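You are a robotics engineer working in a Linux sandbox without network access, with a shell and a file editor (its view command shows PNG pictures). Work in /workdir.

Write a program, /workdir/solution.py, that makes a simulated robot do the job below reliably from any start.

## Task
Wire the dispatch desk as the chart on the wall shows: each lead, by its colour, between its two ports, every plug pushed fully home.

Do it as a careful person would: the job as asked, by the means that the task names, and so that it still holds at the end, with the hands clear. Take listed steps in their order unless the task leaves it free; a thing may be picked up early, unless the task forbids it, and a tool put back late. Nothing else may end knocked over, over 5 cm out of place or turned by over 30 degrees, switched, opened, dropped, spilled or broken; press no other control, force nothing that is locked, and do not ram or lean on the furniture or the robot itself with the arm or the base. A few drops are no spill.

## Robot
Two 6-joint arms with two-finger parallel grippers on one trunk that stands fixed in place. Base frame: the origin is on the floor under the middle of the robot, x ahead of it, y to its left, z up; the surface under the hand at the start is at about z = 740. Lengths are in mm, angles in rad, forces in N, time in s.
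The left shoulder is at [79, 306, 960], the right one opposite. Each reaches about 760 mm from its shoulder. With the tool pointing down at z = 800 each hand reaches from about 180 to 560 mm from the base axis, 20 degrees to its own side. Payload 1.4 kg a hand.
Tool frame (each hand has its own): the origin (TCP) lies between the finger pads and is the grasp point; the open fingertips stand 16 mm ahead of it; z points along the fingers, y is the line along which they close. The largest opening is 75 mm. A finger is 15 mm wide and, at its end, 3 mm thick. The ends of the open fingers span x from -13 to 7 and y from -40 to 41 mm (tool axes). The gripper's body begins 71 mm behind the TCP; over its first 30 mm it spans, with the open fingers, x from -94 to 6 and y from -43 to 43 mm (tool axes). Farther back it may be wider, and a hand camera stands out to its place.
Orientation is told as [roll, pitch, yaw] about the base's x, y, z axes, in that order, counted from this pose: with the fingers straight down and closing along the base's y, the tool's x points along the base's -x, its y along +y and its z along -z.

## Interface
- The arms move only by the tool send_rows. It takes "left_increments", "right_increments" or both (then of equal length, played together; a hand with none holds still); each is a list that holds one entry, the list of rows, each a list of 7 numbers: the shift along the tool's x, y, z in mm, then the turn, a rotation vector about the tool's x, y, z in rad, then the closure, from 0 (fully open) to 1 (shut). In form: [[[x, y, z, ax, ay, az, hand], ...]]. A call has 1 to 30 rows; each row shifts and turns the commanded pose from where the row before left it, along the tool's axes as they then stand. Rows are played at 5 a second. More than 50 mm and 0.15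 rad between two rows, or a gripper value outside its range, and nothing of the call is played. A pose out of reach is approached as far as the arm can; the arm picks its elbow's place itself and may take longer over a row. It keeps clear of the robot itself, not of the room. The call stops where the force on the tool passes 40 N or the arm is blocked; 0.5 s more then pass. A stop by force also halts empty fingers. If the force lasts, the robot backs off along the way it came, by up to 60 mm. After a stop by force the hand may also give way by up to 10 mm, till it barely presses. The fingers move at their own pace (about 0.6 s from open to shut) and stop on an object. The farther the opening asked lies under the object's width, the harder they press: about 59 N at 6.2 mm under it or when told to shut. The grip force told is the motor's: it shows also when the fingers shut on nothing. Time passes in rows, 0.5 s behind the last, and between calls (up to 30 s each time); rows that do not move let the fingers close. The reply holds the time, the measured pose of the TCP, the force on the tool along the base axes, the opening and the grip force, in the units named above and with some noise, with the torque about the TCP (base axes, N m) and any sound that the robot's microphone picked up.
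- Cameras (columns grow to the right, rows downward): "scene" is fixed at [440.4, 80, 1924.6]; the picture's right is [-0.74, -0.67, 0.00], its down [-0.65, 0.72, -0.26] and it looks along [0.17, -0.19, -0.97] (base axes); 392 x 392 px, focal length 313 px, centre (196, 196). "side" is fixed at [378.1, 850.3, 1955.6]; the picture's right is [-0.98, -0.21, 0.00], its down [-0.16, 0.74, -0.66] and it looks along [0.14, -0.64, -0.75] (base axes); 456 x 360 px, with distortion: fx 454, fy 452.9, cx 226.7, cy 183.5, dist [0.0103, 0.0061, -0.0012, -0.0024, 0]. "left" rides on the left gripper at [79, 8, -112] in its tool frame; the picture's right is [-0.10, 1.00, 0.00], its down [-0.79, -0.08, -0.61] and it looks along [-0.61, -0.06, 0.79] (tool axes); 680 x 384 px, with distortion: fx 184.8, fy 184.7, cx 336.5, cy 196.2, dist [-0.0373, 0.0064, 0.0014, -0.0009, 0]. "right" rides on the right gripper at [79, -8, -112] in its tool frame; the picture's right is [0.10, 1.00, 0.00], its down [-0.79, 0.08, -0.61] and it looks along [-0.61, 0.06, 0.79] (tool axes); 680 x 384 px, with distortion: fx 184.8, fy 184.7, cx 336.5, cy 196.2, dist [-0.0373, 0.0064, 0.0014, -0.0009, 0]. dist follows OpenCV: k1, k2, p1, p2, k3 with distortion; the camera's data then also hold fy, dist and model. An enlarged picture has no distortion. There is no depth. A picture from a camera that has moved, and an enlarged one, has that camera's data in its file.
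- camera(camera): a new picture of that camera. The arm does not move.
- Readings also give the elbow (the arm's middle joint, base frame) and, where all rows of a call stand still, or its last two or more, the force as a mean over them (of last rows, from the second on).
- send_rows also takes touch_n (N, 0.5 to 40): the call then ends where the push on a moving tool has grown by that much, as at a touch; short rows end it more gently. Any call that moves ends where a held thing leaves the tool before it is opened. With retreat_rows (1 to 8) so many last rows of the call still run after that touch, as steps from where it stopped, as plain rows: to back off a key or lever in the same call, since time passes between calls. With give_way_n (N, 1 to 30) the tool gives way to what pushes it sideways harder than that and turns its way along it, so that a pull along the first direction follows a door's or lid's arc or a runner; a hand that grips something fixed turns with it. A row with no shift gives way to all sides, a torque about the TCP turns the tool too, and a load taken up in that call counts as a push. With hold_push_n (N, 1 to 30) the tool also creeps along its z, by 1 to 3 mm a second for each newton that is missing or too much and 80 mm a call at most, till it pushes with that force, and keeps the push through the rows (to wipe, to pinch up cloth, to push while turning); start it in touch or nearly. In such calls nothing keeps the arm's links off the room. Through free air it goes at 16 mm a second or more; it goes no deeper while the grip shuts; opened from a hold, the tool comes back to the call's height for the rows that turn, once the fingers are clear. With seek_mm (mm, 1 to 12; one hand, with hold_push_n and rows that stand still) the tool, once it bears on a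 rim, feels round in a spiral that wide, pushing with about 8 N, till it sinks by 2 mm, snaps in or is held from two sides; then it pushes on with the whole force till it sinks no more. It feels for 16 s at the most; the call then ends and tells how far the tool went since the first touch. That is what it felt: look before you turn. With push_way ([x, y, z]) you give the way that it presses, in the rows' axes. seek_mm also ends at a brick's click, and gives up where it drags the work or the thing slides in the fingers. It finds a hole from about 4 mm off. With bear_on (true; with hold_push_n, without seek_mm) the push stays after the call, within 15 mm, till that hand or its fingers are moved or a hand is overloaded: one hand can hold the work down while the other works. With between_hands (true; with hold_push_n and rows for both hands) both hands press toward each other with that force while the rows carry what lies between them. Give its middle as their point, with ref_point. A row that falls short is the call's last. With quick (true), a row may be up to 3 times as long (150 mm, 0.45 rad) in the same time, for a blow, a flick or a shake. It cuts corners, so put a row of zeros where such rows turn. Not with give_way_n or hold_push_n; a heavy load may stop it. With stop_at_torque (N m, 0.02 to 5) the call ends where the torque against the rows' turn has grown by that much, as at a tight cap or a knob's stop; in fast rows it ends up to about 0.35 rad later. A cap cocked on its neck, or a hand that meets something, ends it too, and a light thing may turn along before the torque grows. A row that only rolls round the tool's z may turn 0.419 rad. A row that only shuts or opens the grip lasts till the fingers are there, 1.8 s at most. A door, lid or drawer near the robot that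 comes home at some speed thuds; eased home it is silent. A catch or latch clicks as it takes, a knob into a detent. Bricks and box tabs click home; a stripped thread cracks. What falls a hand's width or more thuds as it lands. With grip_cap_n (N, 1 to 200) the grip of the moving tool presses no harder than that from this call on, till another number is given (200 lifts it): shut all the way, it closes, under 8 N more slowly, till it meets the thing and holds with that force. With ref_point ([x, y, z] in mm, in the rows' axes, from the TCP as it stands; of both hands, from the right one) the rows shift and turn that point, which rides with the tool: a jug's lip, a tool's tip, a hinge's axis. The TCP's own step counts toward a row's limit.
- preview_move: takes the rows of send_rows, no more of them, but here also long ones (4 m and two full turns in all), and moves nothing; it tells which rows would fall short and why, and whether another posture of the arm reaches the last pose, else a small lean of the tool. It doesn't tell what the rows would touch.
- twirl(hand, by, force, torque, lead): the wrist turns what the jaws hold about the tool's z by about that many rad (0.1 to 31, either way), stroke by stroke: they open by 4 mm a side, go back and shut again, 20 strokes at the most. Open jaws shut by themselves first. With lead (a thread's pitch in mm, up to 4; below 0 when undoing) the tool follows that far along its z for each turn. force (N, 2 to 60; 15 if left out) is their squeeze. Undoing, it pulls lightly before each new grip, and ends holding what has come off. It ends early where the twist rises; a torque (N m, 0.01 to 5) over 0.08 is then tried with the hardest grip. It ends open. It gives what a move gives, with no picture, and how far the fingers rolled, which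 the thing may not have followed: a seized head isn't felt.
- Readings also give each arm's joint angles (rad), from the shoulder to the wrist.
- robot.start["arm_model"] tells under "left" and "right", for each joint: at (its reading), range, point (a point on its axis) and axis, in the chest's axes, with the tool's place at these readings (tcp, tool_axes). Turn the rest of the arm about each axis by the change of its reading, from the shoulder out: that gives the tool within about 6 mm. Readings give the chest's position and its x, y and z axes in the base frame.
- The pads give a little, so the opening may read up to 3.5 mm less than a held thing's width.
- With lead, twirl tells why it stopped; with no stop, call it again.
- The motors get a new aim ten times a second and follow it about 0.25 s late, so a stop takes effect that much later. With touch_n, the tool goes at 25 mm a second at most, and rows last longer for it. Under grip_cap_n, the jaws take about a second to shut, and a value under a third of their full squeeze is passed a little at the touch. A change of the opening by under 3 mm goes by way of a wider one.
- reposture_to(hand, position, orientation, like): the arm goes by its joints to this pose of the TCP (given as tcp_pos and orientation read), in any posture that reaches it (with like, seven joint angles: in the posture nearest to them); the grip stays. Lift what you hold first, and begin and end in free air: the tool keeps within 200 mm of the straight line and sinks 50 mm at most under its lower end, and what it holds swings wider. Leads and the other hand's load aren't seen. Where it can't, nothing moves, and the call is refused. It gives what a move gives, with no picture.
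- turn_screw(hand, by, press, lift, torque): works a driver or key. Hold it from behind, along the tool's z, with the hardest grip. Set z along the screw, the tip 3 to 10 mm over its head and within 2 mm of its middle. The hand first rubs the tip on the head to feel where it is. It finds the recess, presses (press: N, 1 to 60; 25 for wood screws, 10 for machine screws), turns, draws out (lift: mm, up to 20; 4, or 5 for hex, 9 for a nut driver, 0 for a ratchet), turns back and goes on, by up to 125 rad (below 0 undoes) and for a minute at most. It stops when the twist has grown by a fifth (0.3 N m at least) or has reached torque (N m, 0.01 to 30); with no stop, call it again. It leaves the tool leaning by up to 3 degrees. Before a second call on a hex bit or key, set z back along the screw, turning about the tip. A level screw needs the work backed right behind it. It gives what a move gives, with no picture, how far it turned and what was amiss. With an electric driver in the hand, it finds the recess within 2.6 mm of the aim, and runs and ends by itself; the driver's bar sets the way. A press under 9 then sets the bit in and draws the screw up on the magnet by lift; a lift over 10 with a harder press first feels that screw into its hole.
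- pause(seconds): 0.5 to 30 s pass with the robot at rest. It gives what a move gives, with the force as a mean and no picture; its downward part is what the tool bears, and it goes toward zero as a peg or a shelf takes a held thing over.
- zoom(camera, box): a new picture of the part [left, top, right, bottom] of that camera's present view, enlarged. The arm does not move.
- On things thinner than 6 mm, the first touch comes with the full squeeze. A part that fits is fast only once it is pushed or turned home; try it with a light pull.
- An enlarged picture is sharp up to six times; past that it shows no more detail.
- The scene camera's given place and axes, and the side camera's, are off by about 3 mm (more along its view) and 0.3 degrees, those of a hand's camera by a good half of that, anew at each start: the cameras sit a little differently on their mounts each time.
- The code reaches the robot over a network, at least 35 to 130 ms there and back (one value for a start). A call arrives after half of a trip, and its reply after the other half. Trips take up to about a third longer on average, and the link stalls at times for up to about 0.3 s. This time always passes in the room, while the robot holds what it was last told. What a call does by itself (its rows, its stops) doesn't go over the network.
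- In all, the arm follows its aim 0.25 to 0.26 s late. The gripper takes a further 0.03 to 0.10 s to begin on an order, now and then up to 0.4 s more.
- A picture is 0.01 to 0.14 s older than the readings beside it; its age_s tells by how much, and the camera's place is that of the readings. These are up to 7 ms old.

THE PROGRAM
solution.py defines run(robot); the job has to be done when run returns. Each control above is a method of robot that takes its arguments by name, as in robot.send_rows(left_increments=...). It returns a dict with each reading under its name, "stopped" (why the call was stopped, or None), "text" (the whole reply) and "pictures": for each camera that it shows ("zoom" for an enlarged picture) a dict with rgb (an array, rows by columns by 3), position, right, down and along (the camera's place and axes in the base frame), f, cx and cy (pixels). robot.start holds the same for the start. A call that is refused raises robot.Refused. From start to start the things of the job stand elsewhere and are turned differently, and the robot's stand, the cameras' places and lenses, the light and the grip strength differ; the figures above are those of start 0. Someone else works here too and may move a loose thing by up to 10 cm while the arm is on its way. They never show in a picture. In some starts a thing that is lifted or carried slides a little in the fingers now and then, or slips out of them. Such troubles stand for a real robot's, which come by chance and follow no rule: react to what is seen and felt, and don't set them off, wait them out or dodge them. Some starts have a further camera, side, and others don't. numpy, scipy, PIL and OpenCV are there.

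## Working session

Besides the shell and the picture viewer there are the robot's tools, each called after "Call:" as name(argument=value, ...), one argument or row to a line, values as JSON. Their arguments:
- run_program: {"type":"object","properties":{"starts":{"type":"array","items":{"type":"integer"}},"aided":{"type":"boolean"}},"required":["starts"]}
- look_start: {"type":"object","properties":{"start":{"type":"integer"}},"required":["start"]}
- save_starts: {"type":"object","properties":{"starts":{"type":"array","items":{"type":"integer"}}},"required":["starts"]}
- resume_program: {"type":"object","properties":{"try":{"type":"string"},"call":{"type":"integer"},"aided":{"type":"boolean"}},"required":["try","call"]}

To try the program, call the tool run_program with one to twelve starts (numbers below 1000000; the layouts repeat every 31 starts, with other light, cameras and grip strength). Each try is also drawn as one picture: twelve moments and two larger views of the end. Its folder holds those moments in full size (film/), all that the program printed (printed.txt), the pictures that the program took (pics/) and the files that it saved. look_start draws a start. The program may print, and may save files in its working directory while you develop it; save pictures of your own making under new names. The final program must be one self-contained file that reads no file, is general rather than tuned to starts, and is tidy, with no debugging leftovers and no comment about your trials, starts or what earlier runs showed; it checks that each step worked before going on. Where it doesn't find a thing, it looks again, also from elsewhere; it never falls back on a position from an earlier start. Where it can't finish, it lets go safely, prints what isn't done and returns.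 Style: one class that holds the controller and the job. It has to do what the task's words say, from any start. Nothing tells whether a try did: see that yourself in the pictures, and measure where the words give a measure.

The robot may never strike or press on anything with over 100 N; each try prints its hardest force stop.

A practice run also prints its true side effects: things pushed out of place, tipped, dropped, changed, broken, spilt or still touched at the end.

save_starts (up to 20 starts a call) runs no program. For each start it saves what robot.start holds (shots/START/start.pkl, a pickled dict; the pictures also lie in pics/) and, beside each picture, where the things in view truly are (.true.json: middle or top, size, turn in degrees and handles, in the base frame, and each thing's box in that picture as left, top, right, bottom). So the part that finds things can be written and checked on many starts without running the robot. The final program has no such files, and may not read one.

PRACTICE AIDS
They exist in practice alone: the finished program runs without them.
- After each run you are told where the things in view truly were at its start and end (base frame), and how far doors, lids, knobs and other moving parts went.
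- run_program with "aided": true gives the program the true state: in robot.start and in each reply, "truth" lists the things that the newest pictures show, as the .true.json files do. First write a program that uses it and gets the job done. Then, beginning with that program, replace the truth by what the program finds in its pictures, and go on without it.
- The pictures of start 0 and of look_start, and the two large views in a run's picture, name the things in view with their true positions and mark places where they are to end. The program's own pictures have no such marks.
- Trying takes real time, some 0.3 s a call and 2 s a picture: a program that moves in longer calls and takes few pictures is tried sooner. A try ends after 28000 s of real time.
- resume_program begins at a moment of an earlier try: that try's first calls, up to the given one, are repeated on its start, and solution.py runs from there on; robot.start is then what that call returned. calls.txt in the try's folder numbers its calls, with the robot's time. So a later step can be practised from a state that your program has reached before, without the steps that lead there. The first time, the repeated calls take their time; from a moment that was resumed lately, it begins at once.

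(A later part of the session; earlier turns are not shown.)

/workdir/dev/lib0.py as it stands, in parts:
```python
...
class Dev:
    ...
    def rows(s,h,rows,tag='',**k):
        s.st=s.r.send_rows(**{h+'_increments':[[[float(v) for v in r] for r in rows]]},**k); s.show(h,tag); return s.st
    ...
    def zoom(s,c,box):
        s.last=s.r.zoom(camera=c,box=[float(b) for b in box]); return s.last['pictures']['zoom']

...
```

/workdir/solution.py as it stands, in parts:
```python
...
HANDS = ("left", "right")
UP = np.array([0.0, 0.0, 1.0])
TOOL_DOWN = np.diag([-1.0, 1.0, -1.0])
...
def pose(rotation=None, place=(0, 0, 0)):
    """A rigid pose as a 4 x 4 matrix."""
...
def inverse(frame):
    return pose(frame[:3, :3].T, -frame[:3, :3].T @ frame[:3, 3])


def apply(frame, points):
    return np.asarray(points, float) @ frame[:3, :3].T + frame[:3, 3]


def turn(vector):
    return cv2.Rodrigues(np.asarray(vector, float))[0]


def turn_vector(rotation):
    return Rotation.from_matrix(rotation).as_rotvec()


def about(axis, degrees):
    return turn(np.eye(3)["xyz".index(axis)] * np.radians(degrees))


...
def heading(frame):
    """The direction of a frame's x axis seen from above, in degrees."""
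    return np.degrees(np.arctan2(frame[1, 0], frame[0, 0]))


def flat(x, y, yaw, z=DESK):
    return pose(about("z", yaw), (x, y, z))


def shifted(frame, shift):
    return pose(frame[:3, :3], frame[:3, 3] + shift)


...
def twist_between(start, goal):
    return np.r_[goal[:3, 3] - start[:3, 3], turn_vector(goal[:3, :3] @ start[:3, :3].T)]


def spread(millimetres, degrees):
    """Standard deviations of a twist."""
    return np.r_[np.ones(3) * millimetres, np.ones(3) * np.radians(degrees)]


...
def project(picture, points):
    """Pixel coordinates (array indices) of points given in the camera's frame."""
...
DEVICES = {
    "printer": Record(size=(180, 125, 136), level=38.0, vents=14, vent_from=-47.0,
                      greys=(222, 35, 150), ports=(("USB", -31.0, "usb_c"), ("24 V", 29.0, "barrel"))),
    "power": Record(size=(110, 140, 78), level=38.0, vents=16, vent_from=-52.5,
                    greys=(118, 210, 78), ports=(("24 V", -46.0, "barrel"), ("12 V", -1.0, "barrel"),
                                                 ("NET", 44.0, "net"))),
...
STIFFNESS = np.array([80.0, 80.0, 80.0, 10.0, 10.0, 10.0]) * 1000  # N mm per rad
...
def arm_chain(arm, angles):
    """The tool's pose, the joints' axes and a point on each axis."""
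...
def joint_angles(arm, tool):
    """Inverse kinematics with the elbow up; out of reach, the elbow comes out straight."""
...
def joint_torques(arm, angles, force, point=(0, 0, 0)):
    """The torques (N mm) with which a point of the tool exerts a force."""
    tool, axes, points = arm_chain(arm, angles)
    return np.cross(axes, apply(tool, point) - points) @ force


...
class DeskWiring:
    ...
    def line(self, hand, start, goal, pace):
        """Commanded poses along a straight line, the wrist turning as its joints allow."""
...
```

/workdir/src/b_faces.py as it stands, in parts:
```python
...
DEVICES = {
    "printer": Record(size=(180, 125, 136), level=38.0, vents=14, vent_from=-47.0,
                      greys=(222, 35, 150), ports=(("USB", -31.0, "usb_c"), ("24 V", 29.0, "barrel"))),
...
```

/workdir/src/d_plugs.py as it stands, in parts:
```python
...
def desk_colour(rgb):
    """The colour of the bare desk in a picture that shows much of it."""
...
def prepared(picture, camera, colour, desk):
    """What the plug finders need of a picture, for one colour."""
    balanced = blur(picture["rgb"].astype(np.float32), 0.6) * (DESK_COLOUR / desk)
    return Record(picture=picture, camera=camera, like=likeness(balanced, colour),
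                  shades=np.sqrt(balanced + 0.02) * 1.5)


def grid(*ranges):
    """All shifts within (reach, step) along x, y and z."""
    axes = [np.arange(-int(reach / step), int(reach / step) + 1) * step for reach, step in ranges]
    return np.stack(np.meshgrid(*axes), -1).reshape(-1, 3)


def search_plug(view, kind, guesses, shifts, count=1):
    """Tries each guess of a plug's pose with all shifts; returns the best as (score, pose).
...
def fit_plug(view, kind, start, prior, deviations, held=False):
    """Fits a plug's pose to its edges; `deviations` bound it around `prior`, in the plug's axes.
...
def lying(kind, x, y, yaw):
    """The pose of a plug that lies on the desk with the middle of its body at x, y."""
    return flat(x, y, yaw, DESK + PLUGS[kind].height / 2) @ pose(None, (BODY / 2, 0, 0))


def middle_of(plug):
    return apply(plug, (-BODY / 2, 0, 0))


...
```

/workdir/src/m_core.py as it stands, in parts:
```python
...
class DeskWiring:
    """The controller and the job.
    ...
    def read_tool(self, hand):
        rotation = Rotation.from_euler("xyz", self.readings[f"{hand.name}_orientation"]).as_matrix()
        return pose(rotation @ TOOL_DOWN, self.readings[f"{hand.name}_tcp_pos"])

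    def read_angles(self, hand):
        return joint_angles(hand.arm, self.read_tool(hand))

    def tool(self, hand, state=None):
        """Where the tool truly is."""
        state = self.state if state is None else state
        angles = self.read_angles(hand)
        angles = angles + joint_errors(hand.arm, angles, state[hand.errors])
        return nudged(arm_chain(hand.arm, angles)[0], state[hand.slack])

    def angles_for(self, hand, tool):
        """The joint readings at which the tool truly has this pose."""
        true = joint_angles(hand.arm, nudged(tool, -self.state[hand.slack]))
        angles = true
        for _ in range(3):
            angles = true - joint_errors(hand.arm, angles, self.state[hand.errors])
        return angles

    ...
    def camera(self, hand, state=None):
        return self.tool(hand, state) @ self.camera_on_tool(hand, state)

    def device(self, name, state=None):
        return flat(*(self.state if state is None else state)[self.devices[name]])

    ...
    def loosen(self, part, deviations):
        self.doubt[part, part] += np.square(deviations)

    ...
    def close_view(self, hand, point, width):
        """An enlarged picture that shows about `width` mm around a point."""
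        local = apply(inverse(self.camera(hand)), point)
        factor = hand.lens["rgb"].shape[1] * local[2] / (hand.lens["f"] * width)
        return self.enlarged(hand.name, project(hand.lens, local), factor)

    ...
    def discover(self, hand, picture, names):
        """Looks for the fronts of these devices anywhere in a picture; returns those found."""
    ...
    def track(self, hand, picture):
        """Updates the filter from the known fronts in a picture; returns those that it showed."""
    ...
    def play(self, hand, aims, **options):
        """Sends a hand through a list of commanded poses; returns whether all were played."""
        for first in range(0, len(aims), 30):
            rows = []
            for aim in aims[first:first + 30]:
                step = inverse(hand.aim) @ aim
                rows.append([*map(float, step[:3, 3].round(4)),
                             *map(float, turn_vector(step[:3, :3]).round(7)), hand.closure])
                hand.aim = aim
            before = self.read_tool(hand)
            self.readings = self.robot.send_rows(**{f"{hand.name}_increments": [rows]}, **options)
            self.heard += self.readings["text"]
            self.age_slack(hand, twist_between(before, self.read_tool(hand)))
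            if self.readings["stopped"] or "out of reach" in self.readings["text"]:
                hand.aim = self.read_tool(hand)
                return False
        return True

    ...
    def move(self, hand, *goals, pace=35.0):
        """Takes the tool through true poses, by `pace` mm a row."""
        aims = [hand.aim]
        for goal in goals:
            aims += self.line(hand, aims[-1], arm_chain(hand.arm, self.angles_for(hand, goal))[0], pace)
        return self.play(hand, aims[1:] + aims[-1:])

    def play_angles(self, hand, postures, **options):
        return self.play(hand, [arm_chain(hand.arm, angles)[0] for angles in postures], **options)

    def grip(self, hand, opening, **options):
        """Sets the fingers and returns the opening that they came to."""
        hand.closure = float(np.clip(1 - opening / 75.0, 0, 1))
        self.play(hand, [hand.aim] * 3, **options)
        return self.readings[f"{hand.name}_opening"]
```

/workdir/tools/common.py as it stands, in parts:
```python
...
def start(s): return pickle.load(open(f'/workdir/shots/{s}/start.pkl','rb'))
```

```bash
cd /workdir && python - <<'EOF'
s=open('src/m_core.py').read()
s=s.replace('''                step = inverse(hand.aim) @ aim
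                rows.append([*map(float, step[:3, 3].round(4)),
                             *map(float, turn_vector(step[:3, :3]).round(7)), hand.closure])
                hand.aim = aim
''','''                step = inverse(hand.aim) @ aim
                shift, spin = step[:3, 3].round(1), turn_vector(step[:3, :3]).round(3)
                rows.append([*map(float, shift), *map(float, spin), hand.closure])
                hand.aim = hand.aim @ pose(turn(spin), shift)
''')
open('src/m_core.py','w').write(s)
EOF
cat > dev/exp_common.py <<'EOF'

import pickle, time
np.set_printoptions(precision=2,suppress=True,linewidth=170)
def extra(st): return [l for l in st['text'].split('\n') if not l.startswith(('left_','right_','t:','chest','left joints','right joints'))]
def lean_pose(P,yaw,lean): return pose(about('z',yaw)@about('y',-lean)@TOOL_DOWN,P)
def show(T): return np.r_[T[:3,3],np.degrees(turn_vector(T[:3,:3]))]
def boot(robot,names=('left','right')):
    J=DeskWiring(robot)
    for h in J.hands.values():
        h.closure=0.6; J.move(h,lean_pose([235,470*h.side,1000],40*h.side,0))
    for n in names:
        h=J.hands[n]
        J.move(h,lean_pose([350,170*h.side,900],0,38)); p=J.close_view(h,(500,170*h.side,778),600); h.desk=desk_colour(p['rgb'])
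        print(n,J.track(h,p),J.discover(h,p,[d for d in DEVICES if d not in J.known]))
        for d in (('printer','power') if n=='left' else ('scale','computer')):
            if d in J.known:
                D=J.device(d); yaw=(40 if d in('printer','computer') else -40)
                J.move(h,lean_pose(D[:3,3]+about('z',yaw)@(-110,0,110),yaw,35))
                print(d,J.track(h,J.close_view(h,apply(D,(0,0,38)),300)),J.state[J.devices[d]],J.state[h.slack]/spread(1,1))
        print(np.degrees(J.state[h.errors]),J.state[h.mount]/spread(1,1))
        if n!=names[-1]: J.move(h,lean_pose([330,250*h.side,950],0,20),lean_pose([235,470*h.side,1000],40*h.side,0))
    return J,h
def steer(J,h,goal,gain=1.0,rows=2):
    aim=joint_angles(h.arm,h.aim); d=gain*(J.angles_for(h,goal)-J.read_angles(h))
    n=int(np.linalg.norm(twist_between(J.tool(h),goal)/spread(8,3)))+1
    J.play_angles(h,[aim+d*(i+1)/n for i in range(n)]+[aim+d]*(rows-1))
    return twist_between(goal,J.tool(h))/spread(1,1)
def grasp_on(kind,lean): 
    R=about('y',-lean)@TOOL_DOWN; c=np.array([[6,0,16],[-6,0,16]])@R.T
    return pose(R,(-18-c[0,0]-1,0,-PLUGS[kind].height/2-c[:,2].min()))
def view_of(J,h,p,c):
    d=desk_colour(p['rgb'])
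    return prepared(p,J.camera(h),c,h.desk if d is None else d)
def port(J,d,label):
    x=[p[1] for p in DEVICES[d].ports if p[0]==label][0]; return J.device(d)@pose(None,(0,-x,DEVICES[d].level))
LOG=[]
def snap(J,h,c,kind,stage,point,width,guess):
    local=apply(inverse(J.camera(h)),point); factor=680*local[2]/(h.lens['f']*width); size=np.array([680,384]); half=size/np.clip(factor,1.2,6)/2
    mid=np.clip(project(h.lens,local),half,size-half); r=J.robot.zoom(camera=h.name,box=[int(round(e)) for e in (*(mid-half),*(mid+half))])
    p=r['pictures']['zoom']; J.truth=[(t['name'],t['centre'],t.get('yaw'),t.get('tilt')) for t in r.get('truth',[]) if 'lead' not in t['name'] and 'brown' not in t['name'] and ('plug' not in t['name'] or c in t['name'])]
    LOG.append(dict(colour=c,kind=kind,stage=stage,picture=p,tool=J.tool(h),camera=J.camera(h),guess=guess,truth=J.truth,desk=h.desk)); return p
def held_fit(J,h,p,c,kind,held):
    v=view_of(J,h,p,c); P=J.tool(h)@held; mid=pose(None,(-18,0,0))
    cands=search_plug(v,kind,[P@mid@pose(about('y',a))@inverse(mid) for a in range(-12,13,4)],grid((6,3),(4,.8),(5,.8))@P[:3,:3].T,3)
    f=max((fit_plug(v,kind,g,P,spread([5,3,4],[1,6,1.0]),True) for g in [P]+[g for _,g in cands]),key=lambda f:f.quality)
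    H=inverse(J.tool(h))@f.pose; print('  held q',round(f.quality,2),show(lean_pose((0,0,0),0,40)@H@pose(None,(PLUGS[kind].tip[0],0,0))))
    return H,f.quality
def pick(J,h,c,kind,P):
    G=grasp_on(kind,40); h.closure=1-(PLUGS[kind].width+14)/75
    T=J.tool(h); J.move(h,shifted(T,UP*max(0,850-T[2,3])),shifted(P@G,UP*100),shifted(P@G,UP*45))
    p=snap(J,h,c,kind,'hover',middle_of(P),130,P); v=view_of(J,h,p,c)
    cands=search_plug(v,kind,[P@pose(about('z',a)) for a in range(-15,16,5)],grid((20,1.3),(20,1.3),(0,1)),3)
    f=max((fit_plug(v,kind,g,g,spread([6,6,3],[2,3,10])) for _,g in cands),key=lambda f:f.quality); print(c,'hover q',round(f.quality,2),show(f.pose@pose(None,((PLUGS[kind].tip[0]-38)/2,0,0))),J.truth)
    P=flat(*f.pose[:2,3],heading(f.pose),middle_of(f.pose)[2])
    for z in (18,12,5,1,-2,-4): print('  z',z,steer(J,h,shifted(P@G,UP*z)),J.readings[h.name+'_wrist_force'])
    print('  grip',J.grip(h,0),J.readings[h.name+'_grip_force'],extra(J.readings)); 
    held=inverse(G)
    J.move(h,shifted(P@G,UP*45),pace=15)
    p=snap(J,h,c,kind,'up',middle_of(J.tool(h)@held),70,held)
    return held_fit(J,h,p,c,kind,held)[0]
EOF
cat > dev/exp3.py <<'EOF'
def insert(J,h,c,kind,held,dev,label,mode):
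    tip=PLUGS[kind].tip[0]; at=lambda gap,dz=0: port(J,dev,label)@pose(None,(-tip-gap,0,dz))@inverse(held)
    rel=lambda: show(inverse(port(J,dev,label))@J.tool(h)@held@pose(None,(tip,0,0)))
    J.move(h,shifted(J.tool(h),UP*25),at(60,35),at(22),pace=20)
    p=snap(J,h,c,kind,'front',port(J,dev,label)[:3,3],170,held); print('  ',J.track(h,p),rel(),J.state[J.devices[dev]],J.truth); held_fit(J,h,p,c,kind,held)
    for gap in (14,9,6,4): steer(J,h,at(gap)); print('  gap',gap,rel(),1000*(joint_angles(h.arm,h.aim)-J.read_angles(h)))
    p=snap(J,h,c,kind,'near',port(J,dev,label)[:3,3],130,held); print('  ',J.track(h,p),rel(),J.truth); held_fit(J,h,p,c,kind,held)
    for gap in (2.5,1.5,0.5,-2,-5): steer(J,h,at(gap)); print('  gap',gap,rel(),1000*(joint_angles(h.arm,h.aim)-J.read_angles(h)),J.readings[h.name+'_wrist_force'],extra(J.readings))
    p=snap(J,h,c,kind,'touch',port(J,dev,label)[:3,3],130,held); print('  ',J.track(h,p),rel(),J.truth)
    way=port(J,dev,label)[:3,0]
    if mode=='joint':
        base=joint_angles(h.arm,h.aim); seat=J.angles_for(h,at(-tip)); base=base+seat-J.angles_for(h,at(-5))
        unit=joint_torques(h.arm,seat,way,held[:3,3])*(1/STIFFNESS+J.state[h.errors][12:]/1000)
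        F0=0
        for F in (0,3,6,10,14,18,22):
            ok=J.play_angles(h,[base+unit*f for f in np.linspace(F0,F,4)[1:]]+[base+unit*F]*2); F0=F
            print('  F',F,rel(),J.readings[h.name+'_wrist_force'],extra(J.readings))
            if not ok: break
            if F in(6,14,22): p=snap(J,h,c,kind,'push',port(J,dev,label)[:3,3],130,held); print('    ',J.truth)
        if ok: J.play_angles(h,[base+unit*f for f in np.linspace(F0,0,6)[1:]])
    else:
        J.readings=J.robot.send_rows(**{h.name+'_increments':[[[0,0,0,0,0,0,1]]*20]},hold_push_n=15,seek_mm=3,push_way=list(map(float,held[:3,0]))); h.aim=J.read_tool(h)
        print('  seek',rel(),J.readings[h.name+'_wrist_force'],extra(J.readings))
    J.loosen(h.slack,spread(1,.3))
    p=snap(J,h,c,kind,'done',port(J,dev,label)[:3,3],130,held); print('  done',rel(),J.track(h,p),rel(),J.truth,J.readings[h.name+'_wrist_force']); held_fit(J,h,p,c,kind,held)
    J.grip(h,PLUGS[kind].width+12); T=J.tool(h); J.move(h,T@pose(None,(0,0,-45)),pace=12)
    p=snap(J,h,c,kind,'after',port(J,dev,label)[:3,3],130,port(J,dev,label)); print('  after',J.track(h,p),J.truth,port(J,dev,label)[:3,3],extra(J.readings))
    J.move(h,shifted(J.tool(h),(-50,0,40)))
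def run(robot):
    J,h=boot(robot,('right',))
    try:
        for c,kind,x,y,yaw,dev,label,mode in (('green','usb_a',395,-361,-91,'computer','USB 1','joint'),('black','barrel',360,-298,-89,'computer','12 V','seek'),('yellow','net',326,-257,-90,'computer','NET','joint'),('white','usb_c',250,-216,-94,'scale','USB','joint')):
            held=pick(J,h,c,kind,lying(kind,x,y,yaw)); insert(J,h,c,kind,held,dev,label,mode)
    finally: pickle.dump(LOG,open('log.pkl','wb')); print('\n'*40)
EOF
cat src/*.py dev/exp_common.py dev/exp3.py > solution.py
```

```text
(no output)
```

Call:
run_program(
  starts=[5],
  aided=true,
)

```text
start 5: the program ran to its end; ended at 190 s after 145 calls; force stops 0; side effects: none; picture: runs/009_start5/film.png
truly, at the start (base frame, mm): white lead middle [254.0, -72.0, 743.0]; white plug middle [250.0, 74.0, 745.0], turned 2.0 degrees; white plug middle [250.0, -216.0, 745.0], turned 176.0 degrees; red lead middle [275.0, -124.0, 743.0]; red plug middle [291.0, 51.0, 746.0], turned -5.0 degrees; red plug middle [259.0, -298.0, 746.0], turned 170.0 degrees; yellow lead middle [326.0, -110.0, 743.0]; yellow plug middle [326.0, 38.0, 746.0], turned 0.0 degrees; yellow plug middle [326.0, -257.0, 746.0], turned -180.0 degrees; black lead middle [360.0, -112.0, 743.0]; black plug middle [357.0, 74.0, 746.0], turned 1.0 degrees; black plug middle [360.0, -298.0, 746.0], turned -179.0 degrees; green lead middle [398.0, -111.0, 742.0]; green plug middle [402.0, 138.0, 745.0], turned -1.0 degrees; green plug middle [395.0, -361.0, 745.0], turned 179.0 degrees; small computer middle [545.0, -100.0, 776.0], turned -90.0 degrees
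truly, at the end (base frame, mm): white lead middle [254.0, -72.0, 743.0]; white plug middle [250.0, 74.0, 745.0], turned 2.0 degrees; white plug middle [250.0, -216.0, 745.0], turned 176.0 degrees; red lead middle [273.0, -123.0, 743.0]; red plug middle [280.0, 53.0, 746.0], turned -3.0 degrees; red plug middle [255.0, -298.0, 746.0], turned 171.0 degrees; yellow lead middle [368.0, 30.0, 758.0]; yellow plug middle [315.0, 153.0, 746.0], turned 4.0 degrees; yellow plug middle [490.0, -24.0, 779.0], turned -89.0 degrees; black lead middle [359.0, -14.0, 759.0]; black plug middle [357.0, 135.0, 746.0], turned -13.0 degrees; black plug middle [483.0, -62.0, 780.0], turned -99.0 degrees; green lead middle [369.0, 24.0, 751.0]; green plug middle [433.0, 236.0, 745.0], turned -25.0 degrees; green plug middle [481.0, -105.0, 780.0], turned -100.0 degrees; postal scale middle [563.0, -265.0, 780.0], turned -90.0 degrees
truly, parts that move: brown order box left front ear turns from 90 (shut) to 0 (open) degrees: -0 at the start, -0 to -0 on the way, -0 at the end; brown order box left inner wall turns from 90 (shut) to 0 (open) degrees: -0 at the start, -0 to -0 on the way, -0 at the end
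ap 6 [-5.45  0.28 -0.89  0.09  0.17  0.09] [ 5.04 -7.99  1.05  3.88  1.3  -1.56]
  gap 4 [-3.24  0.38 -0.    0.14  0.17  0.02] [  5.5  -10.06   7.53  -3.45   3.42  -2.89]
   [] [-3.24  0.38 -0.    0.14  0.17  0.02] [('white plug', [250.0, 74.0, 745.0], 2.0, 90), ('white plug', [250.0, -216.0, 745.0], 176.0, 90), ('postal scale', [550.0, -265.0, 780.0], -90.0, 0)]
  held q 0.0 [ 31.19  -0.   -11.11  -0.    -0.     0.  ]
  gap 2.5 [-3.13  0.28 -0.3   0.14  0.17  0.02] [ 5.72 -9.65  7.69 -6.94  5.68 -3.87] [-1.0, -1.4, -0.3] ['stops so far: 2']
  gap 1.5 [-1.88 -0.32  0.26 -0.32 -0.15 -0.04] [ 3.16 -7.65  4.37 -3.87 -1.17 -2.25] [-0.5, -0.4, 0.8] ['stops so far: 2']
  gap 0.5 [-1.48 -0.04 -0.81 -0.03 -0.02 -0.01] [ 2.37 -8.28 -0.16  1.2  -2.3  -2.84] [-1.5, -0.4, 0.5] ['stops so far: 2']
  gap -2 [ 2.9  -0.07  0.91  0.09 -0.35 -0.06] [ 3.32 -7.05 -2.2   8.05 -1.24 -3.41] [-0.9, -0.4, 0.2] ['stops so far: 2']
  gap -5 [ 5.72 -0.13 -0.71  0.07 -0.13 -0.06] [  4.08 -11.41  -1.74  13.99  -0.8   -4.7 ] [-2.3, 0.2, 0.8] ['stops so far: 2']
   [] [ 5.72 -0.13 -0.71  0.07 -0.13 -0.06] [('white plug', [250.0, 74.0, 745.0], 2.0, 90), ('white plug', [250.0, -216.0, 745.0], 176.0, 90), ('postal scale', [550.0, -265.0, 780.0], -90.0, 0)]
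  F 0 [ 7.44 -0.13  0.4   0.08 -0.19 -0.11] [-0.2, 0.4, 0.6] ['stops so far: 2']
  F 3 [13.25 -1.01  5.07 -0.12 -1.66  0.03] [-2.2, 0.3, -1.9] ['stops so far: 2']
  F 6 [14.26 -2.03  5.69 -0.38 -1.68 -0.31] [-6.3, -1.2, -0.3] ['stops so far: 2']
     [('white plug', [250.0, 74.0, 745.0], 2.0, 90), ('white plug', [250.0, -216.0, 745.0], 176.0, 90), ('postal scale', [550.0, -265.0, 780.0], -90.0, 0)]
  F 10 [15.67 -4.24  7.52 -0.72 -1.75 -0.44] [-9.9, -0.3, -3.5] ['stops so far: 2']
  F 14 [19.57 -5.94  9.57 -1.07 -2.29 -0.78] [0.8, 0.1, -0.2] ['stops so far: 3', 'stopped in row 5 (right hand): the arm was blocked (hand on something outside); the commanded pose is now the measured one']
  done [19.57 -5.94  9.57 -1.07 -2.29 -0.78] [] [19.57 -5.94  9.57 -1.07 -2.29 -0.78] [('white plug', [250.0, 74.0, 745.0], 2.0, 90), ('white plug', [250.0, -216.0, 745.0], 176.0, 90), ('postal scale', [563.0, -265.0, 780.0], -90.0, 0)] [0.8, 0.1, -0.2]
  held q 0.0 [ 31.19  -0.   -11.11  -0.    -0.     0.  ]
  after ['scale'] [('white plug', [250.0, 74.0, 745.0], 2.0, 90), ('white plug', [250.0, -216.0, 745.0], 176.0, 90), ('postal scale', [563.0, -265.0, 780.0], -90.0, 0)] [ 474.6 -314.4  778. ] ['stops so far: 3']
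```

```bash
cd /workdir; cat runs/009_start5/printed.txt | grep -v '^$' | cut -c1-260
```

```text
right [] ['power', 'computer', 'scale']
scale ['scale', 'computer'] [ 466.69 -263.05    1.09] [ 0.15  0.31  0.03 -0.    0.03  0.07]
computer ['computer', 'power'] [ 467.62 -107.53   -0.47] [-0.35 -0.21  0.05 -0.01  0.03  0.03]
[-0.42 -1.64 -0.18  0.04  1.28  2.32 -0.06  0.07  0.36 -0.42 -0.26 -0.14  0.    0.18  0.24  0.38  0.22 -0.  ] [ 1.09  0.85 -0.92 -0.03  0.01 -0.01]
green hover q 0.99 [ 388.66 -370.07  741.64   -0.48   -0.59  -91.44] [('green plug', [402.0, 138.0, 745.0], -1.0, 90), ('green plug', [395.0, -361.0, 745.0], 179.0, 90)]
  z 18 [-2.02  0.24 -0.72 -0.26 -0.09 -0.11] [0.4, 1.1, 1.2]
  z 12 [-2.61 -0.14  0.07 -0.17  0.61 -0.11] [-1.2, 0.3, 0.2]
  z 5 [ 2.33 -0.38  1.55  0.02 -0.37 -0.09] [-0.2, 0.2, 0.9]
  z 1 [ 1.14 -1.36  1.81  0.03 -0.37 -0.09] [-1.4, 0.0, 2.6]
  z -2 [ 1.74 -0.17  4.5   0.03 -0.36  0.25] [-0.1, 1.9, 5.6]
  z -4 [ 1.53 -0.64  5.74 -0.78 -0.03  0.54] [-1.1, 1.5, 8.6]
  grip 15.8 51.5 []
  held q 1.0 [ 31.47  -0.72 -12.36  -0.06   1.19  -0.04]
   ['computer'] [-23.58   0.34   0.66  -0.24  -0.04  -0.44] [ 467.97 -106.81   -0.47] [('green plug', [420.0, 215.0, 745.0], -7.0, 90), ('green plug', [422.0, -121.0, 780.0], -90.0, 90), ('small computer', [545.0, -100.0, 776.0], -90.0, 0)]
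  held q 1.0 [ 30.06  -0.62 -11.92  -0.08   1.07  -0.12]
  gap 14 [-14.06   0.43   0.16   0.14  -0.12  -0.04] [-5.07  3.87 -3.67 -3.58 -8.56 -5.56]
  gap 9 [-8.45  0.6   0.82  0.31 -0.25  0.05] [-4.47  6.05 -7.23  4.63 -6.05 -5.7 ]
  gap 6 [-6.39  1.13  0.41  0.26 -0.18 -0.04] [ -7.2    7.43 -10.27   9.41  -6.65 -10.54]
  gap 4 [-3.63 -1.39 -0.28 -0.1   0.22 -0.17] [ -3.78   6.65  -6.56   2.29  -5.79 -10.09]
   ['computer'] [-3.5  -1.43  0.49 -0.1   0.24 -0.47] [('green plug', [420.0, 215.0, 745.0], -7.0, 90), ('green plug', [442.0, -123.0, 780.0], -90.0, 90), ('small computer', [545.0, -100.0, 776.0], -90.0, 0)]
  held q 1.0 [ 30.27  -0.66 -12.25  -0.1    1.25  -0.19]
  gap 2.5 [-3.32 -1.08  0.13 -0.27  0.31  0.07] [-2.86  9.01 -4.37 -8.96 -5.97 -7.44] [-0.1, -0.5, 0.7] []
  gap 1.5 [-0.55  0.9   0.1   0.01 -0.23  0.53] [-2.4   7.45 -5.   -0.59 -1.84  1.75] [-1.5, 0.4, 0.0] []
  gap 0.5 [-0.63  0.55 -0.28  0.01 -0.24  0.26] [-3.63  6.84 -9.62  9.26 -1.56  5.52] [0.0, 0.0, -0.3] []
  gap -2 [ 0.76 -0.18  0.3  -0.06  0.27 -0.12] [-4.87  9.91 -8.36 -1.04 -2.4   1.29] [-0.9, -0.5, 1.0] []
  gap -5 [ 2.58  0.19  0.08 -0.29  0.55  0.1 ] [ -8.19  14.02  -5.82 -19.18  -3.12  -0.38] [-2.2, 0.1, 2.3] []
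   ['computer'] [ 2.57  0.6   0.11 -0.3   0.64  0.03] [('green plug', [420.0, 215.0, 745.0], -7.0, 90), ('green plug', [448.0, -121.0, 780.0], -89.0, 90), ('small computer', [545.0, -100.0, 776.0], -90.0, 0)]
  F 0 [ 3.3   0.4  -0.38 -0.44  0.92  0.27] [-5.4, -0.7, 4.6] []
  F 3 [ 6.11 -0.19  0.24 -0.52  0.75 -0.02] [-10.1, -2.1, 5.5] []
  F 6 [ 7.49 -0.54  1.13 -0.38  0.65  0.04] [-9.1, -0.6, 2.1] []
     [('green plug', [420.0, 215.0, 745.0], -7.0, 90), ('green plug', [451.0, -121.0, 780.0], -89.0, 90), ('small computer', [545.0, -100.0, 776.0], -90.0, 0)]
  F 10 [12.83 -0.96  2.06 -0.1   0.11 -0.24] [-12.1, -0.5, 1.2] ['heard: snap']
  F 14 [11.78 -2.71  0.22 -0.89  0.52 -0.21] [1.1, -0.3, -0.4] ['stops so far: 1', 'stopped in row 5 (right hand): the arm was blocked; the commanded pose is now the measured one']
  done [11.78 -2.71  0.22 -0.89  0.52 -0.21] ['computer'] [ 9.99  0.27  0.05 -0.66  0.71 -0.3 ] [('green plug', [420.0, 215.0, 745.0], -7.0, 90), ('green plug', [458.0, -124.0, 780.0], -90.0, 90), ('small computer', [547.0, -101.0, 776.0], -89.0, 0)] [1.1, -0.
  held q 1.0 [ 30.1   -0.73 -12.19  -0.19   1.24  -0.13]
  after ['computer'] [('green plug', [420.0, 215.0, 745.0], -7.0, 90), ('green plug', [458.0, -124.0, 780.0], -89.0, 90), ('small computer', [547.0, -101.0, 776.0], -89.0, 0)] [ 466.61 -127.56  778.  ] ['stops so far: 1']
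black hover q 0.99 [ 355.46 -305.88  743.24   -1.6    -3.82  -90.3 ] [('black plug', [358.0, 74.0, 746.0], 1.0, 90), ('black plug', [361.0, -298.0, 746.0], -179.0, 90)]
  z 18 [-1.16  0.27 -1.76 -0.22  0.32  0.07] [-0.7, 0.5, -0.6]
  z 12 [ 1.93 -0.67  0.66  0.1  -0.5  -0.28] [-0.3, 1.0, -0.4]
  z 5 [ 0.32  0.18 -0.19 -0.04  0.11  0.13] [0.3, -0.3, 0.1]
  z 1 [ 0.82 -0.02  2.33 -0.03 -0.11  0.08] [-0.4, 0.5, 2.9]
  z -2 [ 1.1  -0.52  4.84 -0.09 -0.2   0.16] [-1.3, 0.9, 6.0]
  z -4 [ 2.05 -0.41  6.31 -0.33  0.19  0.12] [-3.3, 1.7, 11.2]
  grip 10.6 50.4 ['stops so far: 1']
  held q 0.97 [ 31.15  -0.55 -11.4    0.08  -0.97   0.03]
   ['computer'] [-21.94  -0.4    4.52  -0.04  -1.37  -0.66] [ 468.38 -105.14   -0.35] [('black plug', [350.0, 127.0, 746.0], 179.0, 90), ('black plug', [424.0, -82.0, 784.0], -90.0, 90), ('small computer', [547.0, -101.0, 776.0], -89.0, 0)]
  held q 0.81 [ 34.31  -0.75 -11.81   0.29  -1.89  -0.48]
  gap 14 [-13.19   1.24   0.21   0.42   0.04  -0.04] [  2.56  12.   -10.45  15.86 -12.6   -4.46]
  gap 9 [-9.82  0.13 -0.27 -0.12  0.05  0.39] [  1.84  13.27 -13.82  18.03 -10.25   1.55]
  gap 6 [-5.86  1.04 -1.25 -0.13  0.17  0.11] [ 0.14  7.04 -7.34 14.34 -9.93  2.13]
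  gap 4 [-3.93 -0.78 -0.82  0.01  0.07 -0.3 ] [  0.7    4.8   -6.99  13.69 -12.39  -2.29]
   ['computer'] [-3.37 -0.09 -0.75  0.13  0.02 -0.12] [('black plug', [352.0, 127.0, 746.0], -177.0, 90), ('black plug', [442.0, -82.0, 780.0], -90.0, 89), ('small computer', [547.0, -101.0, 776.0], -89.0, 0)]
  held q 0.59 [ 41.65  -0.36 -15.42   0.13  13.71  -0.09]
  gap 2.5 [-2.67  1.47  0.11  0.09  0.03  0.07] [ -2.15   3.46  -4.16  12.1  -12.63  -4.45] [-2.8, -1.4, 0.6] ['stops so far: 1']
  gap 1.5 [-1.37 -0.38  0.19  0.09  0.03 -0.16] [ -1.1    4.1   -3.46   9.88 -12.01  -7.06] [-1.2, -1.3, 1.2] ['stops so far: 1']
  gap 0.5 [-0.47 -0.47  0.46  0.13  0.04 -0.13] [  0.4    6.07  -3.79   7.75 -10.73  -9.05] [-1.0, -0.8, 0.0] ['stops so far: 1']
  gap -2 [ 1.57 -0.71 -0.08 -0.12 -0.35  0.34] [  0.12   9.19 -14.73  22.07 -12.07  -0.82] [-1.4, -0.1, 0.9] ['stops so far: 1']
  gap -5 [ 3.16  0.18 -0.28 -0.44  0.54  0.07] [ -3.21   8.61  -7.36   2.54 -13.73  -2.44] [-1.9, -1.5, 0.3] ['stops so far: 1']
   ['computer'] [ 2.75  0.58  0.06 -0.34  0.51  0.26] [('black plug', [353.0, 127.0, 746.0], -3.0, 90), ('black plug', [448.0, -81.0, 781.0], -90.0, 88), ('small computer', [547.0, -101.0, 776.0], -89.0, 0)]
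  seek [ 7.15  0.81 -0.24 -2.85 10.18  3.31] [0.9, 1.0, -1.3] ['the right tool went since the first touch: [4.0, -0.8, 3.7]', 'stops so far: 1', 'stopped in row 20 (right hand): it sank and bears again, or is held from two sides; the commanded pose is now the 
  done [ 7.15  0.81 -0.24 -2.85 10.18  3.31] ['computer'] [ 6.68  0.72 -0.45 -2.59 10.13  3.32] [('black plug', [353.0, 128.0, 746.0], -2.0, 90), ('black plug', [453.0, -82.0, 785.0], -87.0, 78), ('small computer', [547.0, -101.0, 776.0], -89.0, 0)] [0.9, 1.0,
  held q 0.8 [ 33.67  -0.92 -11.45   0.12  -2.35  -0.5 ]
  after ['computer'] [('black plug', [353.0, 128.0, 746.0], -2.0, 90), ('black plug', [452.0, -82.0, 782.0], -87.0, 84), ('small computer', [547.0, -101.0, 776.0], -89.0, 0)] [469.58 -82.85 778.  ] ['stops so far: 1']
yellow hover q 1.0 [ 323.87 -256.09  746.58    1.3     1.2   -90.54] [('yellow plug', [326.0, 38.0, 746.0], -1.0, 90), ('yellow plug', [326.0, -257.0, 746.0], -180.0, 90)]
  z 18 [ 4.68 -1.39 19.42  0.22  0.3   1.42] [-0.3, -0.1, 0.6]
  z 12 [ 4.79 -2.45 11.31  0.35  0.03  1.23] [-0.1, -0.5, 0.8]
  z 5 [ 3.92 -4.45 12.96  0.42 -0.15  0.86] [-0.7, 0.4, -0.6]
  z 1 [ 3.02 -4.81 11.76  0.4   0.24  0.88] [-0.7, -0.1, 0.3]
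  z -2 [ 2.87 -5.09  9.3   0.47  0.06  0.79] [1.7, 1.6, -0.8]
  z -4 [ 1.32 -5.14  5.08  0.43  0.67  0.69] [-0.2, 0.2, -0.6]
  grip 13.1 51.0 ['stops so far: 1']
  held q 0.72 [31.82 -1.28 -7.85  0.72 -4.4  -0.5 ]
   ['computer', 'power'] [-24.55  -1.97   3.65   0.01  -1.59  -0.35] [ 496.14 -140.54   -5.91] [('yellow plug', [334.0, 129.0, 746.0], -29.0, 90), ('yellow plug', [425.0, -38.0, 780.0], -89.0, 87), ('small computer', [547.0, -101.0, 776.0], -89.0, 0)]
  held q 0.75 [31.35 -1.07 -8.98  0.52 -3.35 -0.53]
  gap 14 [-13.55   1.65   0.57   0.47  -0.08  -0.1 ] [ -1.95  13.14 -12.14  12.    -4.16  -5.19]
  gap 9 [-9.16  1.15 -0.97  0.15  0.03  0.01] [ -3.45  10.24 -11.81  15.46  -2.73  -7.23]
  gap 6 [-4.98 -0.15  0.74  0.16  0.   -0.1 ] [-1.3  10.63 -9.68 14.98 -1.38 -7.45]
  gap 4 [-4.43 -0.46 -0.48 -0.2   0.45  0.36] [ 0.74  9.17 -4.89  5.54  4.27 -0.83]
   ['computer'] [-3.95  1.46 -0.13 -0.22  0.51  0.44] [('yellow plug', [322.0, 147.0, 746.0], -21.0, 90), ('yellow plug', [445.0, -37.0, 777.0], -89.0, 85), ('small computer', [547.0, -101.0, 776.0], -89.0, 0)]
  held q 0.75 [31.36 -1.09 -7.54  0.49 -5.71 -0.29]
  gap 2.5 [-3.82  0.97 -0.53 -0.3   0.39  0.15] [-2.49  5.74  3.07 -7.74  4.41 -1.86] [-1.4, -0.3, 1.4] ['stops so far: 1']
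  gap 1.5 [-3.61  0.15 -1.46 -0.19  0.24  0.16] [-5.58  5.11 -0.36 -8.69  4.49 -2.05] [-0.8, 1.5, 0.5] ['stops so far: 1']
  gap 0.5 [-3.34 -0.33 -1.97 -0.1   0.42  0.22] [-7.46  5.58 -6.98 -9.04  7.97 -1.77] [-1.7, -0.1, 0.2] ['stops so far: 1']
  gap -2 [-2.99 -0.76 -1.72 -0.23  0.93  0.22] [-10.48   9.03 -12.2  -23.17  14.16  -4.65] [-3.5, -0.4, 0.6] ['stops so far: 1']
  gap -5 [-2.49 -1.29 -2.7  -0.72  1.71  0.72] [-13.82  10.97 -11.21 -56.21  26.61  -0.54] [-5.9, -2.5, 0.6] ['stops so far: 1']
   ['computer'] [-3.01 -0.25 -2.86 -0.73  1.7   0.76] [('yellow plug', [322.0, 147.0, 746.0], -20.0, 90), ('yellow plug', [445.0, -39.0, 775.0], -88.0, 84), ('small computer', [547.0, -101.0, 776.0], -89.0, 0)]
  F 0 [-2.48 -0.68 -2.99 -1.03  2.95  1.26] [-7.1, -0.2, 2.0] ['stops so far: 1']
  F 3 [-1.26 -1.19 -2.68 -1.07  2.95  1.11] [-8.2, 1.0, 1.8] ['stops so far: 1']
  F 6 [-0.25 -2.05 -2.58 -1.06  2.96  1.06] [-12.7, 0.6, 2.2] ['stops so far: 1']
     [('yellow plug', [322.0, 147.0, 746.0], -19.0, 90), ('yellow plug', [445.0, -39.0, 775.0], -87.0, 82), ('small computer', [547.0, -101.0, 776.0], -89.0, 0)]
  F 10 [10.2  -0.04  1.8   0.29  0.93  0.41] [-11.8, 0.0, -0.7] ['stops so far: 1']
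  F 14 [51.16 12.31 17.62  4.52 -7.17 -1.48] [-5.2, 4.9, -7.4] ['stops so far: 1']
     [('yellow plug', [317.0, 152.0, 746.0], 5.0, 90), ('yellow plug', [498.0, -21.0, 789.0], -89.0, 92), ('small computer', [578.0, -99.0, 781.0], -102.0, 4)]
  F 18 [40.79 13.29  5.03  4.38 -4.25 -0.18] [0.4, 0.8, -0.5] ['stops so far: 2', 'stopped in row 5 (right hand): the arm was blocked; the commanded pose is now the measured one']
  done [40.79 13.29  5.03  4.38 -4.25 -0.18] [] [40.79 13.29  5.03  4.38 -4.25 -0.18] [('yellow plug', [315.0, 153.0, 746.0], 4.0, 90), ('yellow plug', [490.0, -24.0, 779.0], -89.0, 91), ('small computer', [573.0, -100.0, 776.0], -100.0, 0)] [0.4, 0.8, -0.5]
  held q 0.75 [31.12 -0.94 -7.45  0.12 -6.03  0.13]
  after [] [('yellow plug', [315.0, 153.0, 746.0], 4.0, 90), ('yellow plug', [490.0, -24.0, 779.0], -89.0, 91), ('small computer', [573.0, -100.0, 776.0], -100.0, 0)] [500.78 -75.61 778.  ] ['stops so far: 2']
white hover q 0.98 [ 259.23 -231.58  743.05    1.83    1.    -99.13] [('white plug', [250.0, 74.0, 745.0], 2.0, 90), ('white plug', [250.0, -216.0, 745.0], 176.0, 90), ('postal scale', [550.0, -265.0, 780.0], -90.0, 0)]
  z 18 [41.08 47.99 88.23  7.44 -2.7  21.58] [-0.4, 0.0, 0.0]
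  z 12 [40.38 44.11 87.66  7.16 -2.09 20.73] [0.1, 0.3, 0.2]
  z 5 [41.29 38.93 88.18  7.41 -1.91 19.54] [0.4, 0.0, 0.7]
  z 1 [41.36 35.78 85.4   7.27 -1.43 18.78] [0.4, 0.0, 0.1]
  z -2 [41.29 33.92 85.87  7.37 -1.31 18.29] [0.1, 0.7, 0.4]
  z -4 [41.05 29.57 79.59  7.23 -0.85 17.36] [0.4, 0.7, 1.5]
  grip 0.0 37.7 ['stops so far: 2']
  held q 0.0 [ 31.19  -0.   -11.11  -0.    -0.     0.  ]
   [] [-23.89  -1.    -0.4   -0.14   0.28  -0.15] [ 476.65 -306.27   -6.03] [('white plug', [250.0, 74.0, 745.0], 2.0, 90), ('white plug', [250.0, -216.0, 745.0], 176.0, 90), ('postal scale', [550.0, -265.0, 780.0], -90.0, 0)]
  held q 0.0 [ 31.19  -0.   -11.11  -0.    -0.     0.  ]
  gap 14 [-13.11  -0.68  -0.29  -0.12  -0.07  -0.26] [ 0.43 -0.15 -0.63 -3.76 -7.6  -3.45]
  gap 9 [-8.53 -0.35 -0.59  0.29 -0.21  0.07] [ 4.29 -3.12 -3.74  6.68 -1.28 -2.34]
  gap 6 [-5.45  0.28 -0.89  0.09  0.17  0.09] [ 5.04 -7.99  1.05  3.88  1.3  -1.56]
  gap 4 [-3.24  0.38 -0.    0.14  0.17  0.02] [  5.5  -10.06   7.53  -3.45   3.42  -2.89]
   [] [-3.24  0.38 -0.    0.14  0.17  0.02] [('white plug', [250.0, 74.0, 745.0], 2.0, 90), ('white plug', [250.0, -216.0, 745.0], 176.0, 90), ('postal scale', [550.0, -265.0, 780.0], -90.0, 0)]
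  held q 0.0 [ 31.19  -0.   -11.11  -0.    -0.     0.  ]
  gap 2.5 [-3.13  0.28 -0.3   0.14  0.17  0.02] [ 5.72 -9.65  7.69 -6.94  5.68 -3.87] [-1.0, -1.4, -0.3] ['stops so far: 2']
  gap 1.5 [-1.88 -0.32  0.26 -0.32 -0.15 -0.04] [ 3.16 -7.65  4.37 -3.87 -1.17 -2.25] [-0.5, -0.4, 0.8] ['stops so far: 2']
  gap 0.5 [-1.48 -0.04 -0.81 -0.03 -0.02 -0.01] [ 2.37 -8.28 -0.16  1.2  -2.3  -2.84] [-1.5, -0.4, 0.5] ['stops so far: 2']
  gap -2 [ 2.9  -0.07  0.91  0.09 -0.35 -0.06] [ 3.32 -7.05 -2.2   8.05 -1.24 -3.41] [-0.9, -0.4, 0.2] ['stops so far: 2']
  gap -5 [ 5.72 -0.13 -0.71  0.07 -0.13 -0.06] [  4.08 -11.41  -1.74  13.99  -0.8   -4.7 ] [-2.3, 0.2, 0.8] ['stops so far: 2']
   [] [ 5.72 -0.13 -0.71  0.07 -0.13 -0.06] [('white plug', [250.0, 74.0, 745.0], 2.0, 90), ('white plug', [250.0, -216.0, 745.0], 176.0, 90), ('postal scale', [550.0, -265.0, 780.0], -90.0, 0)]
  F 0 [ 7.44 -0.13  0.4   0.08 -0.19 -0.11] [-0.2, 0.4, 0.6] ['stops so far: 2']
  F 3 [13.25 -1.01  5.07 -0.12 -1.66  0.03] [-2.2, 0.3, -1.9] ['stops so far: 2']
  F 6 [14.26 -2.03  5.69 -0.38 -1.68 -0.31] [-6.3, -1.2, -0.3] ['stops so far: 2']
     [('white plug', [250.0, 74.0, 745.0], 2.0, 90), ('white plug', [250.0, -216.0, 745.0], 176.0, 90), ('postal scale', [550.0, -265.0, 780.0], -90.0, 0)]
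  F 10 [15.67 -4.24  7.52 -0.72 -1.75 -0.44] [-9.9, -0.3, -3.5] ['stops so far: 2']
  F 14 [19.57 -5.94  9.57 -1.07 -2.29 -0.78] [0.8, 0.1, -0.2] ['stops so far: 3', 'stopped in row 5 (right hand): the arm was blocked (hand on something outside); the commanded pose is now the measured one']
  done [19.57 -5.94  9.57 -1.07 -2.29 -0.78] [] [19.57 -5.94  9.57 -1.07 -2.29 -0.78] [('white plug', [250.0, 74.0, 745.0], 2.0, 90), ('white plug', [250.0, -216.0, 745.0], 176.0, 90), ('postal scale', [563.0, -265.0, 780.0], -90.0, 0)] [0.8, 0.1, -0.2]
  held q 0.0 [ 31.19  -0.   -11.11  -0.    -0.     0.  ]
  after ['scale'] [('white plug', [250.0, 74.0, 745.0], 2.0, 90), ('white plug', [250.0, -216.0, 745.0], 176.0, 90), ('postal scale', [563.0, -265.0, 780.0], -90.0, 0)] [ 474.6 -314.4  778. ] ['stops so far: 3']
```

```bash
cd /workdir
sed -i 's/level=38.0/level=40.0/' src/b_faces.py
cat > dev/exp4.py <<'EOF'
def run(robot):
    J=DeskWiring(robot); rng=np.random.default_rng(int(abs(robot.start['left_tcp_pos'][1]*10))); out=[]
    for n in HANDS:
        h=J.hands[n]; o=J.hands['left' if n=='right' else 'right']
        o.closure=h.closure=0.6
        J.move(o,lean_pose([235,470*o.side,1000],40*o.side,0)); J.move(h,lean_pose([400,200*h.side,900],0,15))
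        k=0
        while k<130:
            T=lean_pose([rng.uniform(200,520),h.side*rng.uniform(-200,480),rng.choice([757,800,850])],rng.uniform(-170,170),rng.choice([-30,-15,0,20,40,40,40]))
            a=joint_angles(h.arm,T)
            if np.abs(arm_chain(h.arm,a)[0]-T).max()>0.01 or (a<h.arm.limits[:,0]+.02).any() or (a>h.arm.limits[:,1]-.02).any(): continue
            aims=J.line(h,h.aim,T,35); aims=[h.aim]+aims[::-1][::3][::-1]
            rows=[[*map(float,(inverse(p)@q)[:3,3]),*map(float,turn_vector((inverse(p)@q)[:3,:3])),0.6] for p,q in zip(aims,aims[1:])]
            r=robot.preview_move(**{n+'_increments':[rows]}); out.append((n,T,a,len(rows),r['text'])); k+=1
    pickle.dump(out,open('log.pkl','wb'))
EOF
cat src/*.py dev/exp_common.py dev/exp4.py > solution.py
```

```text
(no output)
```

Call:
run_program(
  starts=[1,2],
  aided=true,
)

```text
start 1: the program ran to its end; ended at 46 s after 264 calls; force stops 0; side effects: none; picture: runs/010_start1/film.png
truly, at the start (base frame, mm): white lead middle [292.0, -78.0, 743.0]; white plug middle [313.0, 65.0, 746.0], turned -12.0 degrees; white plug middle [289.0, -222.0, 745.0], turned -177.0 degrees; red lead middle [312.0, -20.0, 743.0]; red plug middle [295.0, 155.0, 746.0], turned 5.0 degrees; red plug middle [331.0, -195.0, 746.0], turned -174.0 degrees; yellow lead middle [376.0, -10.0, 743.0]; yellow plug middle [376.0, 137.0, 746.0], turned 0.0 degrees; yellow plug middle [376.0, -157.0, 746.0], turned 180.0 degrees; black lead middle [409.0, 26.0, 743.0]; black plug middle [411.0, 212.0, 746.0], turned -1.0 degrees; black plug middle [405.0, -159.0, 746.0], turned 179.0 degrees; green lead middle [470.0, -23.0, 742.0]; green plug middle [469.0, 227.0, 745.0], turned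 0.0 degrees; green plug middle [472.0, -273.0, 745.0], turned -180.0 degrees; brown order box left inner wall middle [395.0, -330.0, 741.0], turned to -0.0 degrees (shut 90.0, open 0.0)
truly, at the end (base frame, mm): white lead middle [292.0, -78.0, 743.0]; white plug middle [313.0, 65.0, 746.0], turned -12.0 degrees; white plug middle [289.0, -222.0, 745.0], turned -177.0 degrees; red lead middle [312.0, -20.0, 743.0]; red plug middle [295.0, 155.0, 746.0], turned 5.0 degrees; red plug middle [331.0, -195.0, 746.0], turned -174.0 degrees; yellow lead middle [376.0, -10.0, 743.0]; yellow plug middle [376.0, 137.0, 746.0], turned 0.0 degrees; yellow plug middle [376.0, -157.0, 746.0], turned 180.0 degrees; black lead middle [409.0, 26.0, 743.0]; black plug middle [411.0, 212.0, 746.0], turned -1.0 degrees; black plug middle [405.0, -159.0, 746.0], turned 179.0 degrees; green lead middle [470.0, -23.0, 742.0]; green plug middle [469.0, 227.0, 745.0], turned 0.0 degrees; green plug middle [472.0, -273.0, 745.0], turned -180.0 degrees; brown order box left inner wall middle [395.0, -330.0, 741.0], turned to -0.0 degrees (shut 90.0, open 0.0)
truly, parts that move: brown order box left inner wall turns from 90 (shut) to 0 (open) degrees: -0 at the start, -0 to -0 on the way, -0 at the end; brown order box front wall turns from 90 (shut) to 0 (open) degrees: 0 at the start, 0 to 0 on the way, 0 at the end

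start 2: the program ran to its end; ended at 37 s after 264 calls; force stops 0; side effects: none; picture: runs/010_start2/film.png
truly, at the start (base frame, mm): white lead middle [255.0, -112.0, 743.0]; white plug middle [259.0, 33.0, 745.0], turned -1.0 degrees; white plug middle [252.0, -256.0, 745.0], turned 179.0 degrees; red lead middle [302.0, -137.0, 743.0]; red plug middle [292.0, 38.0, 746.0], turned 4.0 degrees; red plug middle [315.0, -313.0, 746.0], turned -176.0 degrees; yellow lead middle [326.0, -70.0, 743.0]; yellow plug middle [326.0, 77.0, 746.0], turned 0.0 degrees; yellow plug middle [325.0, -218.0, 746.0], turned 180.0 degrees; black lead middle [356.0, -106.0, 743.0]; black plug middle [363.0, 80.0, 746.0], turned -2.0 degrees; black plug middle [348.0, -292.0, 746.0], turned 178.0 degrees; green lead middle [410.0, -139.0, 742.0]; green plug middle [399.0, 110.0, 745.0], turned 2.0 degrees; green plug middle [421.0, -390.0, 745.0], turned -178.0 degrees; postal scale middle [537.0, -269.0, 780.0], turned -89.0 degrees
truly, at the end (base frame, mm): white lead middle [255.0, -112.0, 743.0]; white plug middle [259.0, 33.0, 745.0], turned -1.0 degrees; white plug middle [252.0, -256.0, 745.0], turned 179.0 degrees; red lead middle [302.0, -137.0, 743.0]; red plug middle [292.0, 38.0, 746.0], turned 4.0 degrees; red plug middle [315.0, -313.0, 746.0], turned -176.0 degrees; yellow lead middle [326.0, -70.0, 743.0]; yellow plug middle [326.0, 77.0, 746.0], turned 0.0 degrees; yellow plug middle [325.0, -218.0, 746.0], turned 180.0 degrees; black lead middle [356.0, -106.0, 743.0]; black plug middle [363.0, 80.0, 746.0], turned -2.0 degrees; black plug middle [348.0, -292.0, 746.0], turned 178.0 degrees; green lead middle [410.0, -139.0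, 742.0]; green plug middle [399.0, 110.0, 745.0], turned 2.0 degrees; green plug middle [421.0, -390.0, 745.0], turned -178.0 degrees; postal scale middle [537.0, -269.0, 780.0], turned -89.0 degrees
truly, parts that move: brown order box left front ear turns from 90 (shut) to 0 (open) degrees: -0 at the start, -0 to -0 on the way, -0 at the end
```

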